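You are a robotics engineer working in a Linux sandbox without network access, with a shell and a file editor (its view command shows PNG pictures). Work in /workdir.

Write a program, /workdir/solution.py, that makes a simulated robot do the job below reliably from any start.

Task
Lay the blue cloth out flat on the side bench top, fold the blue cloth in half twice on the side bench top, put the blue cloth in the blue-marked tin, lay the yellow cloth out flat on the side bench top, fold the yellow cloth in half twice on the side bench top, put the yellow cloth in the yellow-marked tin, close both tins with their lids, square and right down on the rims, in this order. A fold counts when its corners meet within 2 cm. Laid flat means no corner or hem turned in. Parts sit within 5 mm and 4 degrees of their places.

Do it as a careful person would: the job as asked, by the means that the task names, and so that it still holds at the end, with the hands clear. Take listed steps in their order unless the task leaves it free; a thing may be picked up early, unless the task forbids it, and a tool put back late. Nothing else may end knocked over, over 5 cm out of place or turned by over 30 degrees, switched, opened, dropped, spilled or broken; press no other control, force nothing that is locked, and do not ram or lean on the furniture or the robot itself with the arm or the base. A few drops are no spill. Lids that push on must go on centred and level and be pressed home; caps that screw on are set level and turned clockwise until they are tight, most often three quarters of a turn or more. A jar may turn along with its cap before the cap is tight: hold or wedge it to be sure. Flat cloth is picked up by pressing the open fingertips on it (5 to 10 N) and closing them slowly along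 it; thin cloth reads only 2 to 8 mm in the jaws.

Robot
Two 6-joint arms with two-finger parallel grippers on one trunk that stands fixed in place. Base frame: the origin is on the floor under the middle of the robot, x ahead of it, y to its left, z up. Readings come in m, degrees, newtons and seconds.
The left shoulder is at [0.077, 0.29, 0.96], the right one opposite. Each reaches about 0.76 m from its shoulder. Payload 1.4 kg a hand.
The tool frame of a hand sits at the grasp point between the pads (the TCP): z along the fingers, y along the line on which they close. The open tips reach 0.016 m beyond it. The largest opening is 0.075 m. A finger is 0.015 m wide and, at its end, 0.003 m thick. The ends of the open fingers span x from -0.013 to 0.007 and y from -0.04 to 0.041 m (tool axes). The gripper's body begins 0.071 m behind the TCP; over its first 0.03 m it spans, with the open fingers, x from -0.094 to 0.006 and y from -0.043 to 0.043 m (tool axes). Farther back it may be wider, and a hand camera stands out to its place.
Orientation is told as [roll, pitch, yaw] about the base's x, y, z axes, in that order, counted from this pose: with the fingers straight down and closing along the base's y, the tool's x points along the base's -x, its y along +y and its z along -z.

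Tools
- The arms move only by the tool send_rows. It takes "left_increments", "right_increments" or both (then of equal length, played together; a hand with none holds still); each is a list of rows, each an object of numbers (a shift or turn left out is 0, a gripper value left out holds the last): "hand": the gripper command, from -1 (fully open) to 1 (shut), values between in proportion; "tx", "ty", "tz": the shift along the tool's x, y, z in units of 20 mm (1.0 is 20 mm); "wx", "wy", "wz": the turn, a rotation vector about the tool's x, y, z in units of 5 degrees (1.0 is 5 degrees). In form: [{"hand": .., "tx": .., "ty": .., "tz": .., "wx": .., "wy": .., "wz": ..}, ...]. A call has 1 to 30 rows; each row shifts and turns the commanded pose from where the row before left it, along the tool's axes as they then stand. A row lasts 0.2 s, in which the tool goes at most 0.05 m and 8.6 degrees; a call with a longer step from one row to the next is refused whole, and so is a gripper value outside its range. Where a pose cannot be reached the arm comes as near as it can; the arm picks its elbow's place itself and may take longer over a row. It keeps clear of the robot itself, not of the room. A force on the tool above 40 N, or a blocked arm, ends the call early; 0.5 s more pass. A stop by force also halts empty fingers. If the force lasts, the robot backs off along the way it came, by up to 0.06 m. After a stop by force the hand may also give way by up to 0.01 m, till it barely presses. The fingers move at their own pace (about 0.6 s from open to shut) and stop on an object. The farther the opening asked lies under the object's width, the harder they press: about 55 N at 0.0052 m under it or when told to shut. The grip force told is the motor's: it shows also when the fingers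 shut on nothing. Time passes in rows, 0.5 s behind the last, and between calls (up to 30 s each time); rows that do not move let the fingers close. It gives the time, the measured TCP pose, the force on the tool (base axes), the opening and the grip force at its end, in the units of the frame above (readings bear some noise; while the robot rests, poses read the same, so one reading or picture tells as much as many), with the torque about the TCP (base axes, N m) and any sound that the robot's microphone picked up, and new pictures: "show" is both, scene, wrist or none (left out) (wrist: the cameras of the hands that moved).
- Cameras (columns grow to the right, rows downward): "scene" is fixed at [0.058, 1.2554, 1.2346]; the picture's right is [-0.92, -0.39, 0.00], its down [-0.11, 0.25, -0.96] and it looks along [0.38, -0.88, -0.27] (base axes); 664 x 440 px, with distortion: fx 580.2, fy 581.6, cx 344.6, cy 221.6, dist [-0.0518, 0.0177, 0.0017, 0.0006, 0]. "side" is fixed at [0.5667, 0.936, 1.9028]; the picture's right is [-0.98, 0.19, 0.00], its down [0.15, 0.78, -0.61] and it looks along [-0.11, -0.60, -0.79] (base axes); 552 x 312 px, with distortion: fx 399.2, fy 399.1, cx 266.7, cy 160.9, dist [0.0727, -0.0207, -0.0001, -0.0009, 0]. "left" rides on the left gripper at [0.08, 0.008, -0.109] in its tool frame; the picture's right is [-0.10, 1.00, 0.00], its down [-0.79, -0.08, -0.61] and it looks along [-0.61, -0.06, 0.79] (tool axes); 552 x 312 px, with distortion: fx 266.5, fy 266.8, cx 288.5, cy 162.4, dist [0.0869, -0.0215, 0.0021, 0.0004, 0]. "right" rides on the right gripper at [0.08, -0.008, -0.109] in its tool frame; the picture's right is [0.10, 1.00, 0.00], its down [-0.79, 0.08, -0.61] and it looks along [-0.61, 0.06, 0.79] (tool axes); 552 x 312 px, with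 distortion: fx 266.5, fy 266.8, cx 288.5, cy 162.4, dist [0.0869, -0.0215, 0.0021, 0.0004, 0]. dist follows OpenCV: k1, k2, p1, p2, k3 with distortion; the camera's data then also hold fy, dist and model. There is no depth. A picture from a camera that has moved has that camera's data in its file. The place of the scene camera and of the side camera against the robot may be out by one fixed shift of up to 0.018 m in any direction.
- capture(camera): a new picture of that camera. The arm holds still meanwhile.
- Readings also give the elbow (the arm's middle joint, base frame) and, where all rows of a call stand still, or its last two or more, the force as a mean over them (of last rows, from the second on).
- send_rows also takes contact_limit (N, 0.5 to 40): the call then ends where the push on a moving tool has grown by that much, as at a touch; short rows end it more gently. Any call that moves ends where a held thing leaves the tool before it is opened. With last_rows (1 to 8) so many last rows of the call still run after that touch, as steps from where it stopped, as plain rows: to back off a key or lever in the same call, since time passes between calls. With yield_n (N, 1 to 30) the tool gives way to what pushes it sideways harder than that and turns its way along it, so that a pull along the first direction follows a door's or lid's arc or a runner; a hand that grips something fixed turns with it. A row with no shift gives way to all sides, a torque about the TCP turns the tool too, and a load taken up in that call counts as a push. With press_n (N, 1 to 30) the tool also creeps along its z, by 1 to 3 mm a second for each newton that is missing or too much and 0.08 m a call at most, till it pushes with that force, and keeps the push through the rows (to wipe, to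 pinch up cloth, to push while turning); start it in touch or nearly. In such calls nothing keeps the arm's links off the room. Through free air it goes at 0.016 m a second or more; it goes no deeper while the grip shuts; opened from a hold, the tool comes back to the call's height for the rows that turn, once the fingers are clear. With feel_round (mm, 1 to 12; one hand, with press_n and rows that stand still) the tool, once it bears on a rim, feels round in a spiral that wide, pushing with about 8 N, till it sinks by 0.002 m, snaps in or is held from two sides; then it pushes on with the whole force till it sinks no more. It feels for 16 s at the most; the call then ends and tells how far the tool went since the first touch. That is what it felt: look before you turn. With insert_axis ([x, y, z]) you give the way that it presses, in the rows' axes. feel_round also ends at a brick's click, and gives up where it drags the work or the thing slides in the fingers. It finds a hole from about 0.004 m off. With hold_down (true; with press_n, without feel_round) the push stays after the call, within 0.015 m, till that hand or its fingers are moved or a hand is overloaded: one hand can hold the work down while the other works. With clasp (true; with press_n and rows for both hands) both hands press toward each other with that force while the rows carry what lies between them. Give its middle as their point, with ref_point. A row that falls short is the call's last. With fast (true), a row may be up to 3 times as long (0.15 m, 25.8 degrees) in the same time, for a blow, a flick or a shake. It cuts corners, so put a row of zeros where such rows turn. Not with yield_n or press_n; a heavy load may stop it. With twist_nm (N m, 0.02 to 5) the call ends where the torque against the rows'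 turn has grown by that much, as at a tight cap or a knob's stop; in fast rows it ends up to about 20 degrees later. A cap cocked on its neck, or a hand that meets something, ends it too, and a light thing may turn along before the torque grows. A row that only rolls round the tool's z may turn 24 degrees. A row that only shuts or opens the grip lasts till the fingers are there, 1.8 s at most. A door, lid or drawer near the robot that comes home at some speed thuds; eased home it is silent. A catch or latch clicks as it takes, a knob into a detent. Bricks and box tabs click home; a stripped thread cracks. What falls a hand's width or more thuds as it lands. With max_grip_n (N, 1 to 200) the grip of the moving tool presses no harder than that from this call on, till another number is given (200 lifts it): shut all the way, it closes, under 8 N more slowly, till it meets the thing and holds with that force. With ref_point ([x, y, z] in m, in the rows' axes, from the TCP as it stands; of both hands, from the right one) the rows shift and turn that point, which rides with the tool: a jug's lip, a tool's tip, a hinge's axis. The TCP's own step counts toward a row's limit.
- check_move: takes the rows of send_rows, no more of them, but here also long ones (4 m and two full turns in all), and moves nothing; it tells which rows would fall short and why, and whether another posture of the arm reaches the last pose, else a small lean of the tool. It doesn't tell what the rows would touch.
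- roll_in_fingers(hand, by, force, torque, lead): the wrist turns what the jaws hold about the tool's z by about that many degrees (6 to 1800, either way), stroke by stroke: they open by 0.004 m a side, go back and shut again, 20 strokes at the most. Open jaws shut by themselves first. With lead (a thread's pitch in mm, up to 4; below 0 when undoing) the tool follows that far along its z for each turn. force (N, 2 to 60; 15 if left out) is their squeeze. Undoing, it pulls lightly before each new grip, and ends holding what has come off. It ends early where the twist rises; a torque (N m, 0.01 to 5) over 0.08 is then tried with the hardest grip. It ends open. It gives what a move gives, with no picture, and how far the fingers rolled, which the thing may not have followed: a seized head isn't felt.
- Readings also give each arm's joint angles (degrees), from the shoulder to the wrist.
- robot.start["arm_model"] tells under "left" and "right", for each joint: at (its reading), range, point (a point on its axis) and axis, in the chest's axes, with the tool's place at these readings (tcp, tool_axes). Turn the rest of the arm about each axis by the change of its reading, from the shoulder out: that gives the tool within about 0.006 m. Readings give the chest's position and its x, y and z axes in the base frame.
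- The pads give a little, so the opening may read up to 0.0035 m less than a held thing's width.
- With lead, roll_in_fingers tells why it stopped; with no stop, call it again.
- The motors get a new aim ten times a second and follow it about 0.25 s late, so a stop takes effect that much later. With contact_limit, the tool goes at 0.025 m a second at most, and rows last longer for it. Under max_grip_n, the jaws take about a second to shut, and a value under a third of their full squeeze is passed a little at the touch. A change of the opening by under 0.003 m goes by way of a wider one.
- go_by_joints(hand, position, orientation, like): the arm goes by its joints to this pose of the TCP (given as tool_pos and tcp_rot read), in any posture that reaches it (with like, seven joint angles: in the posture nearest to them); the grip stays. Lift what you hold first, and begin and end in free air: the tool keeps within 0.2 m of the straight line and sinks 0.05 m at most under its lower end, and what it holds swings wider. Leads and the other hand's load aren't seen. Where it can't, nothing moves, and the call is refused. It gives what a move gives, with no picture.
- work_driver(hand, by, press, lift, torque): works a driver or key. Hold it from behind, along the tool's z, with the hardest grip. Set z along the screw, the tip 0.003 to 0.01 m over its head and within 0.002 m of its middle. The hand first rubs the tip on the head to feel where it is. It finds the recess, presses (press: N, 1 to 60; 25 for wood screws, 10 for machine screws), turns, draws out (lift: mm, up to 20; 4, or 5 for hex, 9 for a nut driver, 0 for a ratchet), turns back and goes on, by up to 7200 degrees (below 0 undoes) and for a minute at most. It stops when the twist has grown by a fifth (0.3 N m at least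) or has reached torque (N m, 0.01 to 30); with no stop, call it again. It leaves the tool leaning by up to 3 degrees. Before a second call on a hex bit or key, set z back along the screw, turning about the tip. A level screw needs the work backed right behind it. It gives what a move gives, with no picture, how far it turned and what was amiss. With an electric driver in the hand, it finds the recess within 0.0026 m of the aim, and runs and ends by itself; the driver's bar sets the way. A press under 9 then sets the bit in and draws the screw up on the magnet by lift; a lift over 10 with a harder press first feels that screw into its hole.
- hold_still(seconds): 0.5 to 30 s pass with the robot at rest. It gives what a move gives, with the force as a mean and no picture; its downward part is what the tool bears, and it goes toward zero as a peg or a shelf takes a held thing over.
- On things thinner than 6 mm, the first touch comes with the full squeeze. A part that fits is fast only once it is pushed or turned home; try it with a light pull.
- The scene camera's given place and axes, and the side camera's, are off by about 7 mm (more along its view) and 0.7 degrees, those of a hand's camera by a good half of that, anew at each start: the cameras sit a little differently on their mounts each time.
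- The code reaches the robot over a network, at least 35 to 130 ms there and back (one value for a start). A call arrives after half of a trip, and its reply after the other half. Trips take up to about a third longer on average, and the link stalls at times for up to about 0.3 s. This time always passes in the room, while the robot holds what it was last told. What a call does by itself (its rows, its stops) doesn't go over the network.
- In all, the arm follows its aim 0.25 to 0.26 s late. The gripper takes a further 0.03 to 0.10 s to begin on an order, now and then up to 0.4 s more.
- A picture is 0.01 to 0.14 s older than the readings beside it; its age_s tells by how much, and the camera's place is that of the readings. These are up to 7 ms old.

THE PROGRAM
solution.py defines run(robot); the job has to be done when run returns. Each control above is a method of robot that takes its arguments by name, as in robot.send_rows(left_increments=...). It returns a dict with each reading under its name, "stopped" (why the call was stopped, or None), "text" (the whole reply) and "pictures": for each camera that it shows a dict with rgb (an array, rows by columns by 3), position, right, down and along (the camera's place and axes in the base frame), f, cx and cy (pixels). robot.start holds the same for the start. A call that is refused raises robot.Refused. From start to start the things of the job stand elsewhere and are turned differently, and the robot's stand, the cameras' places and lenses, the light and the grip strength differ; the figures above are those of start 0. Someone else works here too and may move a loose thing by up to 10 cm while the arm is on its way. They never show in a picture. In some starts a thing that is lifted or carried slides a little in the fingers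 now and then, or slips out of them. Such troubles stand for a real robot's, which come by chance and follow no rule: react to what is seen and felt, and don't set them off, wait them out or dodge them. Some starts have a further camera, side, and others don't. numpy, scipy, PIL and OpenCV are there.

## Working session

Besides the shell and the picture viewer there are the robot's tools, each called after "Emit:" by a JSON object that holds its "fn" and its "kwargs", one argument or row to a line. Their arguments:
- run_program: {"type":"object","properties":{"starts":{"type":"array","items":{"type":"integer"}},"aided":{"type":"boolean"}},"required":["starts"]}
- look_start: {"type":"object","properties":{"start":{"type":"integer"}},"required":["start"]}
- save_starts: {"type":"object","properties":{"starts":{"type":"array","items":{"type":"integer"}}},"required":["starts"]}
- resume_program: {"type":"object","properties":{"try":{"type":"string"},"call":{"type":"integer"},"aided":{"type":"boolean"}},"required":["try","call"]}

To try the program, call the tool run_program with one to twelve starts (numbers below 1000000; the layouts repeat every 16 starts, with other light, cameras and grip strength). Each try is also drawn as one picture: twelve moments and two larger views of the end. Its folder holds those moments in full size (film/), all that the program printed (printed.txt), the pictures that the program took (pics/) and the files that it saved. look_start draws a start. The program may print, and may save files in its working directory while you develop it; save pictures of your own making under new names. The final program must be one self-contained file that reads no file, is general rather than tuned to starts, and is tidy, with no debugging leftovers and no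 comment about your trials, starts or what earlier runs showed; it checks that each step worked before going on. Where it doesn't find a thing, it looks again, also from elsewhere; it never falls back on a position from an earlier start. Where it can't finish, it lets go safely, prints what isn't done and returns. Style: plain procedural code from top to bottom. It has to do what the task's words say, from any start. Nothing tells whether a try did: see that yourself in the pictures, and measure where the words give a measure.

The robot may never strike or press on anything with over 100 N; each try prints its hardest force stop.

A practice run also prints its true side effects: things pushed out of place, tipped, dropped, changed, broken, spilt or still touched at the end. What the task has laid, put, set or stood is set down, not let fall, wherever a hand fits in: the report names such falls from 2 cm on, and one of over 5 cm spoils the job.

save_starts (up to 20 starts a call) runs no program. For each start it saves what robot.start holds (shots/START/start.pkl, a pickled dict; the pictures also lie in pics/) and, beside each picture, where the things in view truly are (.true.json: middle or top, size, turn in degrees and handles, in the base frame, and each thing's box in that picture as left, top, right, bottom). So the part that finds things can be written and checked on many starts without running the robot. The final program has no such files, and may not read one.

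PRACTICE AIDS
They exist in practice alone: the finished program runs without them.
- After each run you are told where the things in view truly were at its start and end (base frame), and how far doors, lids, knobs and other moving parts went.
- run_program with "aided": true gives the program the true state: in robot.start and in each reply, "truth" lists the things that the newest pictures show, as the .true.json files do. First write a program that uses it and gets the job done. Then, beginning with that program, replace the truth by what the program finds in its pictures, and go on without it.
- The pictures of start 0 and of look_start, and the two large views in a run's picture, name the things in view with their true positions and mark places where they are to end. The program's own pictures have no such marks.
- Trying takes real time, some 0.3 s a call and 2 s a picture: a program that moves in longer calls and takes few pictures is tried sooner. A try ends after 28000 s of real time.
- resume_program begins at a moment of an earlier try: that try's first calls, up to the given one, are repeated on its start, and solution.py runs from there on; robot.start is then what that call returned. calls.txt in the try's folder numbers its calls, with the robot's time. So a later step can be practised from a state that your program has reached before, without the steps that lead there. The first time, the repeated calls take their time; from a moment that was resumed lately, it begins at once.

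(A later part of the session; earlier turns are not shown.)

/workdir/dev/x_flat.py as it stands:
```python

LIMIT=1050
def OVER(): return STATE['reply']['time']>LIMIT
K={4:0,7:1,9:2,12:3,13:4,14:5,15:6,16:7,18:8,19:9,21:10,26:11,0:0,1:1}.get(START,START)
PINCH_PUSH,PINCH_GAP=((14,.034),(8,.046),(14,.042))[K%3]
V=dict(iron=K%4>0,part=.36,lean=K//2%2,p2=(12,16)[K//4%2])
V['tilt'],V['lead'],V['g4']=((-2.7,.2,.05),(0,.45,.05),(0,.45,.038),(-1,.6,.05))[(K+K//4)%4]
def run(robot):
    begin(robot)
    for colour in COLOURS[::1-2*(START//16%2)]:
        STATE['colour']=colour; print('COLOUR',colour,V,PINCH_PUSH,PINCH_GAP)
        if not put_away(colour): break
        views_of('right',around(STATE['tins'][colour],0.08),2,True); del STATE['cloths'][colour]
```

```bash
cd /workdir; ls; ls dev; wc -l dev/p*.py dev/rec.py dev/x_flat.py
```

```text
dev
old
pics
runs
shots
solution.py
start0
view
L
M
__pycache__
ba.py
big.py
build.py
calls.py
corner.py
corners.pkl
crop.py
ed.py
feas.py
film.py
fit.py
kin.py
lib.py
mock.py
off.py
ortho.py
over.py
p1_arm.py
p2_vision.py
p3_cloth.py
p4_hold.py
p5_flat.py
p6_fold.py
p7_lids.py
plot.py
probe.pkl
queue.txt
rec.py
shapes.py
sheet.py
stat1.py
stat2.py
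summ.py
t_a.py
t_b.py
t_body.py
t_c.py
t_cal.py
t_f2.py
t_flat.py
t_l.py
tucks.py
vis.py
x_body.py
x_cal.py
x_dyn.py
x_f1.py
x_f2.py
x_flat.py
x_fold.py
x_lid.py
x_lv.py
x_one.py
x_pinch.py
x_sc.py
x_scoop.py
x_sw.py
x_t2.py
x_tin.py
x_two.py
zoom.py
   398 dev/p1_arm.py
   311 dev/p2_vision.py
   212 dev/p3_cloth.py
   325 dev/p4_hold.py
   223 dev/p5_flat.py
   134 dev/p6_fold.py
   232 dev/p7_lids.py
    10 dev/plot.py
   108 dev/rec.py
    13 dev/x_flat.py
  1966 total
```

```bash
cd /workdir/dev; cat p1_arm.py
```

```text
"""Lay out two cloths, fold each twice, put each in its tin and close the tins.

A pose is (position, rotation matrix) of a tool in the base frame. Lengths are in
metres and angles in radians.
"""
import itertools

import cv2
import numpy as np
from scipy import ndimage
from scipy.optimize import least_squares
from scipy.spatial.transform import Rotation

DEG = np.pi / 180
HANDS = ("left", "right")
OTHER = {"left": "right", "right": "left"}
SIDE = {"left": 1, "right": -1}
COLOURS = ("blue", "yellow")
UP = np.array([0.0, 0.0, 1.0])
FINGERS_DOWN = np.diag([-1.0, 1.0, -1.0])
OPEN = 0.075
TIP = np.array([0.002, 0.0, 0.014])  # between the fingertips, tool frame

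# Joints: heading, shoulder, elbow, wrist pitch, wrist swing, roll.
JOINT_LOW = np.array([-140, -60, 42, -70, -84, -113]) * DEG  # a straighter elbow follows badly
JOINT_HIGH = np.array([140, 112, 155, 99, 84, 113]) * DEG
JOINT_FRICTION = np.array([0.3, 1.3, 0.75, 0.55, 0.55, 0.65]) * DEG
JOINT_PLAY = np.array([0.16, 0.08, 0.03, 0.03, 0.12, 0.15]) * DEG
JOINT_SAG = 0.07 * DEG  # per N m
JOINT_STIFFNESS = np.array([80, 80, 80, 12, 12, 12])  # N m per radian

# Balls (tool x, y, z, radius) that enclose a gripper with its camera.
HAND_BALLS = np.array([[-0.004, 0, 0.0, 0.016], [-0.03, 0.028, -0.046, 0.014], [-0.03, -0.028, -0.046, 0.014],
                       [-0.084, 0.034, -0.072, 0.013], [-0.084, -0.034, -0.072, 0.013],
                       [-0.003, 0.036, -0.084, 0.012], [-0.003, -0.036, -0.084, 0.012], [-0.044, 0, -0.09, 0.035],
                       [-0.042, 0, -0.14, 0.033], [0.085, 0, -0.117, 0.018], [0.035, 0, -0.119, 0.012]])
ARM_ROOM = 0.028  # to be kept between the arms
CLEAR = 0.09  # a tool this high over the bench passes over all that is on it

ARMS = {}   # per hand: geometry, calibration and the state of its command
STATE = {}  # the robot, its last reply and what is known of the bench


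# ---------------------------------------------------------------- geometry

def turn(vector):
    return cv2.Rodrigues(np.asarray(vector, float))[0]


def turn_of(matrix):
    return Rotation.from_matrix(matrix).as_rotvec()


def unit(vector):
    return vector / max(np.linalg.norm(vector), 1e-9)


def distance(a, b):
    return float(np.linalg.norm(np.asarray(a)[:2] - np.asarray(b)[:2]))


def heading(vector):
    return float(np.arctan2(vector[1], vector[0]))


def toward(angle):
    return np.array([np.cos(angle), np.sin(angle)])


def wrap(angle, period=2 * np.pi):
    return (angle + period / 2) % period - period / 2


def above(point, height):
    """The point at this height over the bench top."""
    return np.array([point[0], point[1], STATE["bench_z"] + height])


def attitude(yaw, lean=0.0, lean_to=None):
    """Tool rotation: the camera faces yaw and the fingers point lean off the vertical toward lean_to."""
    lean_to = yaw if lean_to is None else lean_to
    return turn(lean * np.array([np.sin(lean_to), -np.cos(lean_to), 0])) @ turn(yaw * UP) @ FINGERS_DOWN


def yaw_of(rotation):
    return wrap(heading(rotation[:, 1]) - np.pi / 2)


def tip_pose(spot, height, rotation):
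    return above(spot, height) - rotation @ TIP, rotation


def tip_of(pose):
    return pose[0] + pose[1] @ TIP


def leant(pose, lean, lean_to):
    """The pose tilted about its fingertips, so that the fingers point more toward lean_to."""
    rotation = turn(lean * np.array([np.sin(lean_to), -np.cos(lean_to), 0])) @ pose[1]
    return tip_of(pose) - rotation @ TIP, rotation


# ---------------------------------------------------------------- arm model

def read_pose(reply, hand):
    rotation = Rotation.from_euler("xyz", reply[hand + "_tcp_rot"], degrees=True).as_matrix()
    return np.array(reply[hand + "_tool_pos"]), rotation @ FINGERS_DOWN


def set_up(robot):
    STATE.clear()
    STATE.update(robot=robot, reply=robot.start, bench_z=robot.start["chest position"][2] - 0.23, far=np.inf,
                 tins={}, lids={}, closed=[], cloths={}, tried=[], stretches=0, chance=np.random.default_rng(0))
    for hand in HANDS:
        model = robot.start["arm_model"][hand]
        point, axis = np.array(model["point"]), np.array(model["axis"])
        wrist = point[5] + axis[5] * ((point[6] - point[5]) @ axis[5])
        ARMS[hand] = dict(
            base=np.r_[point[0][:2], point[1][2]] + robot.start["chest position"],
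            links=[distance(point[1], point[0]), np.linalg.norm(point[3] - point[1]),
                   np.linalg.norm(point[4] - point[3]), np.linalg.norm(wrist - point[4])],
            tcp=np.array(model["tool_axes"]) @ (model["tcp"] - wrist),
            offset=np.zeros(6), shift=np.zeros(3), lens_shift=np.zeros(3), lens_turn=np.zeros(3),
            command=read_pose(robot.start, hand), bias=np.zeros(6), going=np.zeros(6), gap=OPEN, adrift=False)
        ARMS[hand]["joints"] = solve(hand, ARMS[hand]["command"])


def chain(hand, joints):
    """Places of shoulder, elbow and both wrist joints, and the tool's pose, of the ideal arm."""
    arm = ARMS[hand]
    frame = turn(joints[0] * UP)
    places = [arm["base"] + frame[:, 0] * arm["links"][0]]
    for k in (1, 2, 3):
        frame = frame @ turn([0, joints[k], 0])
        places.append(places[-1] + frame[:, 2] * arm["links"][k])
    frame = frame @ turn([joints[4], 0, 0]) @ turn(joints[5] * UP)
    return np.array(places), (places[-1] + frame @ arm["tcp"], frame)


def solve(hand, pose):
    """Joint angles of the ideal arm for a pose; the elbow is straight where the pose is too far."""
    arm = ARMS[hand]
    out, upper, fore, drop = arm["links"]
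    wrist = pose[0] - pose[1] @ arm["tcp"] - arm["base"]
    local = turn(-heading(wrist) * UP) @ pose[1]
    pitch = np.arctan2(local[0, 2], local[2, 2]) % (2 * np.pi)
    r, z = np.hypot(wrist[0], wrist[1]) - out - drop * np.sin(pitch), wrist[2] - drop * np.cos(pitch)
    bend = np.arccos(np.clip((r * r + z * z - upper ** 2 - fore ** 2) / (2 * upper * fore), -1, 1))
    lift = np.arctan2(r, z) - np.arctan2(fore * np.sin(bend), upper + fore * np.cos(bend))
    return np.array([heading(wrist), lift, bend, pitch - lift - bend,
                     -np.arcsin(np.clip(local[1, 2], -1, 1)), np.arctan2(local[1, 0], local[1, 1])])


def give(hand, joints, force):
    """How far the joints give when the fingertips push with this force."""
    tips = [tip_of(chain(hand, joints + 0.001 * step)[1]) for step in np.vstack([np.zeros(6), np.eye(6)])]
    return (np.array(tips[1:]) - tips[0]) @ force / 0.001 / JOINT_STIFFNESS


def sag(hand, joints):
    """How far the pitch joints give under the arm's own weight."""
    reach = np.array(ARMS[hand]["links"][1:]) * np.sin(np.cumsum(joints[1:4])) * [31, 19, 23]
    return JOINT_SAG * np.r_[0, np.cumsum(reach[::-1])[::-1], 0, 0]


def true_pose(hand, joints, going):
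    """Where the tool really is at these joint readings, by the calibration."""
    arm = ARMS[hand]
    position, rotation = chain(hand, joints + arm["offset"] + sag(hand, joints) - JOINT_PLAY * going)[1]
    return position + arm["shift"], rotation


def joints_for(hand, pose):
    """The joint readings at which the tool really is at this pose."""
    joints = solve(hand, (pose[0] - ARMS[hand]["shift"], pose[1])) - ARMS[hand]["offset"]
    return joints - sag(hand, joints)


def measured(hand):
    return true_pose(hand, solve(hand, read_pose(STATE["reply"], hand)), ARMS[hand]["going"])


def aimed(hand):
    """The pose that the next path starts from: the measured one, or the aim of a tool that presses."""
    return true_pose(hand, ARMS[hand]["joints"], ARMS[hand]["going"])


def ball_centres(pose):
    return pose[0] + HAND_BALLS[:, :3] @ pose[1].T


def leeway(hand, pose):
    """The smallest angle by which the joints stay in range and the gripper off the trunk, wall and bench."""
    joints = joints_for(hand, pose)
    x, y, z = (ball_centres(chain(hand, joints)[1]) - ARMS[hand]["base"]).T
    plate = np.hypot(np.maximum(x - 0.124, 0), np.maximum(np.abs(z + 0.138) - 0.036, 0))
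    foot = np.sqrt(x * x + y * y + np.maximum(z, 0) ** 2) - 0.075
    x, _, z = ball_centres(pose).T
    bench = np.r_[1, z[1:] - min(STATE["bench_z"], z[0] - 0.012)]
    room = np.min([plate, foot, STATE["far"] - x, bench] - HAND_BALLS[:, 3])
    return min((joints - JOINT_LOW).min(), (JOINT_HIGH - joints).min(), room / 0.35)


def balls(hand, pose):
    """Centres and radii of balls that enclose the gripper, wrist and forearm."""
    places = chain(hand, solve(hand, pose))[0]
    motor = places[3] + np.r_[unit((places[3] - places[0])[:2]) * 0.05, 0]
    centres = np.vstack([ball_centres(pose), motor, places[3], places[2],
                         0.7 * places[2] + 0.3 * places[1], 0.4 * places[2] + 0.6 * places[1], places[1]])
    return centres, np.r_[HAND_BALLS[:, 3], 0.04, 0.035, 0.05, 0.055, 0.04, 0.065]


def clearance(poses):
    """The room between the two arms; a hand that is not named stays where it is."""
    (a, ra), (b, rb) = (balls(hand, poses.get(hand) or aimed(hand)) for hand in HANDS)
    return (np.linalg.norm(a[:, None] - b, axis=2) - ra[:, None] - rb).min()


# ---------------------------------------------------------------- motion

def steps_between(a, b, stride, swing=6 * DEG):
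    return int(np.ceil(max(np.linalg.norm(b[0] - a[0]) / stride, np.linalg.norm(turn_of(a[1].T @ b[1])) / swing, 1)))


def straight(a, b, count):
    """count poses from a (left out) to b."""
    swing = turn_of(a[1].T @ b[1])
    return [(a[0] + (b[0] - a[0]) * k / count, a[1] @ turn(swing * k / count)) for k in range(1, count + 1)]


def command_for(hand, pose, force):
    """The command that takes the tool on to pose and pushes with the force there; every joint is led by its friction."""
    arm = ARMS[hand]
    joints = joints_for(hand, pose)
    change = joints + JOINT_PLAY * arm["going"] - arm["joints"]
    arm["going"] = np.clip(arm["going"] + change / (0.12 * DEG), -1, 1)
    arm["joints"] = joints + JOINT_PLAY * arm["going"]
    led = arm["joints"] + arm["bias"] + JOINT_FRICTION * arm["going"]
    if force.any():
        led += give(hand, joints, force)
    return chain(hand, np.clip(led, JOINT_LOW - np.array([2, 2, 25, 2, 2, 2]) * DEG, JOINT_HIGH + 2 * DEG))[1]


def row_to(hand, command, gap):
    position, rotation = ARMS[hand]["command"]
    values = np.r_[rotation.T @ (command[0] - position) / 0.02, turn_of(rotation.T @ command[1]) / (5 * DEG),
                   np.clip(1 - 2 * gap / OPEN, -1, 1)]
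    ARMS[hand].update(command=command, gap=gap)
    return dict(zip(("tx", "ty", "tz", "wx", "wy", "wz", "hand"), map(float, values.round(6))))


def cut_short():
    """Why the last call didn't take the tools to their aims, or None."""
    return STATE["reply"]["stopped"] or ("out of reach" if "out of reach" in STATE["reply"]["text"] else None)


def take_reading(hand):
    """Learn how far the resting arm lies off its command; start afresh if the command was cut short."""
    arm = ARMS[hand]
    pose = read_pose(STATE["reply"], hand)
    arm["joints"] = solve(hand, pose)
    arm["bias"] = solve(hand, arm["command"]) - arm["joints"] - JOINT_FRICTION * arm["going"]
    if cut_short() or np.abs(arm["bias"]).max() > 6 * DEG:
        arm.update(command=pose, bias=np.zeros(6), going=np.zeros(6), adrift=True)


def item(values, k):
    values = np.atleast_1d(values)
    return values[min(k, len(values) - 1)]


def play(paths, gaps=None, push=0, slants=None, rest=0, free=True, **options):
    """Run the hands along paths of poses, one pose a row.

    Each hand's gap, and the downward push in newtons, is one value or one for each pose.
    A hand's slant is the sideways force (x, y) for each newton of push.
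    free says that nothing holds the tools back at the end. Returns False if the robot stopped early.
    """
    count = max(len(path) for path in paths.values())
    rows, pace = {hand: [] for hand in paths}, 3 if options.get("fast") else 1
    for k in range(count + rest):
        commands = {hand: command_for(hand, path[min(k, len(path) - 1)], item(push, k) * np.r_[(slants or {}).get(hand, [0, 0]), -1])
                    for hand, path in paths.items()}
        parts = max(steps_between(ARMS[hand]["command"], commands[hand], 0.049 * pace, 8.4 * DEG * pace) for hand in paths)
        for hand in paths:
            gap = item((gaps or {}).get(hand, ARMS[hand]["gap"]), k)
            for part in straight(ARMS[hand]["command"], commands[hand], parts):
                rows[hand].append(row_to(hand, part, gap))
    for first in range(0, len(next(iter(rows.values()))), 30):
        batch = {hand + "_increments": rows[hand][first:first + 30] for hand in paths}
        STATE["reply"] = STATE["robot"].send_rows(**batch, **options)
        if cut_short():
            print("move cut short:", cut_short())
            break
    if free or cut_short():
        for hand in paths:
            take_reading(hand)
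    return not cut_short()


def move(goals, stride=0.035, **options):
    """Move the tools in straight lines; they arrive together."""
    count = max(steps_between(aimed(hand), goal, stride) for hand, goal in goals.items())
    return play({hand: straight(aimed(hand), goal, count) for hand, goal in goals.items()}, **options)


def settle(goals, within=0.001):
    """Correct what friction has left of the way to the goals."""
    for _ in range(3):
        off = {hand: goal for hand, goal in goals.items() if steps_between(measured(hand), goal, within, within * 8) > 1}
        if not off:
            break
        move(off, rest=2)


def rise(hands, height, **options):
    """Lift the tools straight up to at least this height over the bench, leaning as the wrists need it."""
    goals = {}
    for hand in hands:
        position, rotation = measured(hand)
        if position[2] < STATE["bench_z"] + height - 0.005:
            goals[hand] = within_reach(hand, (above(position, height), rotation))
    return move(goals, **options) if goals else True


def within_reach(hand, pose):
    """The pose, leant toward or away from the shoulder as far as is needed to reach it."""
    tried = []
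    for lean in sorted(range(-40, 80, 2), key=abs):
        option = leant(pose, lean * DEG, heading(pose[0] - ARMS[hand]["base"]))
        tried.append((leeway(hand, option), option))
        if tried[-1][0] > DEG:
            break
    return max(tried, key=lambda each: each[0])[1]


def apart(poses):
    """The poses within reach; two hands lean away from each other as far as they need to."""
    way = heading(tip_of(poses["right"]) - tip_of(poses["left"])) if len(poses) == 2 else 0
    for lean in np.arange(0, 45, 3) * DEG:
        option = {hand: within_reach(hand, leant(pose, SIDE[hand] * lean, way)) for hand, pose in poses.items()}
        if len(poses) == 1 or clearance(option) > ARM_ROOM:
            break
    return option


def joint_path(hand, goal):
    """Poses along an even turn of all joints to goal, kept above the lower of its two ends."""
    first, last = joints_for(hand, aimed(hand)), joints_for(hand, goal)
    count = max(steps_between(aimed(hand), goal, 0.04, 7 * DEG), int(np.abs(last - first).max() / (9 * DEG)))
    floor = min(aimed(hand)[0][2], goal[0][2])
    path = [true_pose(hand, first + (last - first) * k / count, 0) for k in range(1, count + 1)]
    return [within_reach(hand, (np.r_[position[:2], max(position[2], floor)], rotation))
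            for position, rotation in path[:-1]] + [goal]


def rest_pose(hand):
    base = ARMS[hand]["base"]
    return base + [0.26, SIDE[hand] * 0.1, -0.01], attitude(SIDE[hand] * 10 * DEG, 8 * DEG)


def regain(hand):
    """Give an empty hand whose command was cut short a known one again."""
    arm = ARMS[hand]
    position, rotation = chain(hand, joints_for(hand, within_reach(hand, measured(hand))))[1]
    angles = Rotation.from_matrix(rotation @ FINGERS_DOWN).as_euler("xyz", degrees=True)
    try:
        STATE["reply"] = STATE["robot"].go_by_joints(hand=hand, position=position.tolist(), orientation=angles.tolist())
    except STATE["robot"].Refused:
        return
    arm.update(command=(position, rotation), going=np.zeros(6), adrift=False)
    take_reading(hand)


def travel(goals, **options):
    """Go through free air to the goals; an empty hand that is in the way makes room first."""
    rise(goals, CLEAR)
    for hand in goals:
        if ARMS[hand]["adrift"]:
            regain(hand)
    paths = {hand: joint_path(hand, goal) for hand, goal in goals.items()}
    count = max(len(path) for path in paths.values())
    room = min(clearance({hand: path[min(k, len(path) - 1)] for hand, path in paths.items()}) for k in range(count))
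    if room < min(ARM_ROOM, clearance({}) - 0.002):
        idle = [hand for hand in HANDS if hand not in goals and ARMS[hand]["gap"] > 0]
        rise(idle, CLEAR)
        move({hand: aside(hand, aimed(hand)) for hand in idle or goals})
        play({hand: joint_path(hand, rest_pose(hand) if idle else aside(hand, goals[hand])) for hand in idle or goals})
        paths = {hand: joint_path(hand, goal) for hand, goal in goals.items()}
    return play(paths, **options)


def aside(hand, pose):
    return within_reach(hand, (pose[0] + [0, SIDE[hand] * 0.09, 0.01], pose[1]))


def park(hands=HANDS):
    travel({hand: rest_pose(hand) for hand in hands}, gaps={hand: OPEN for hand in hands})
```

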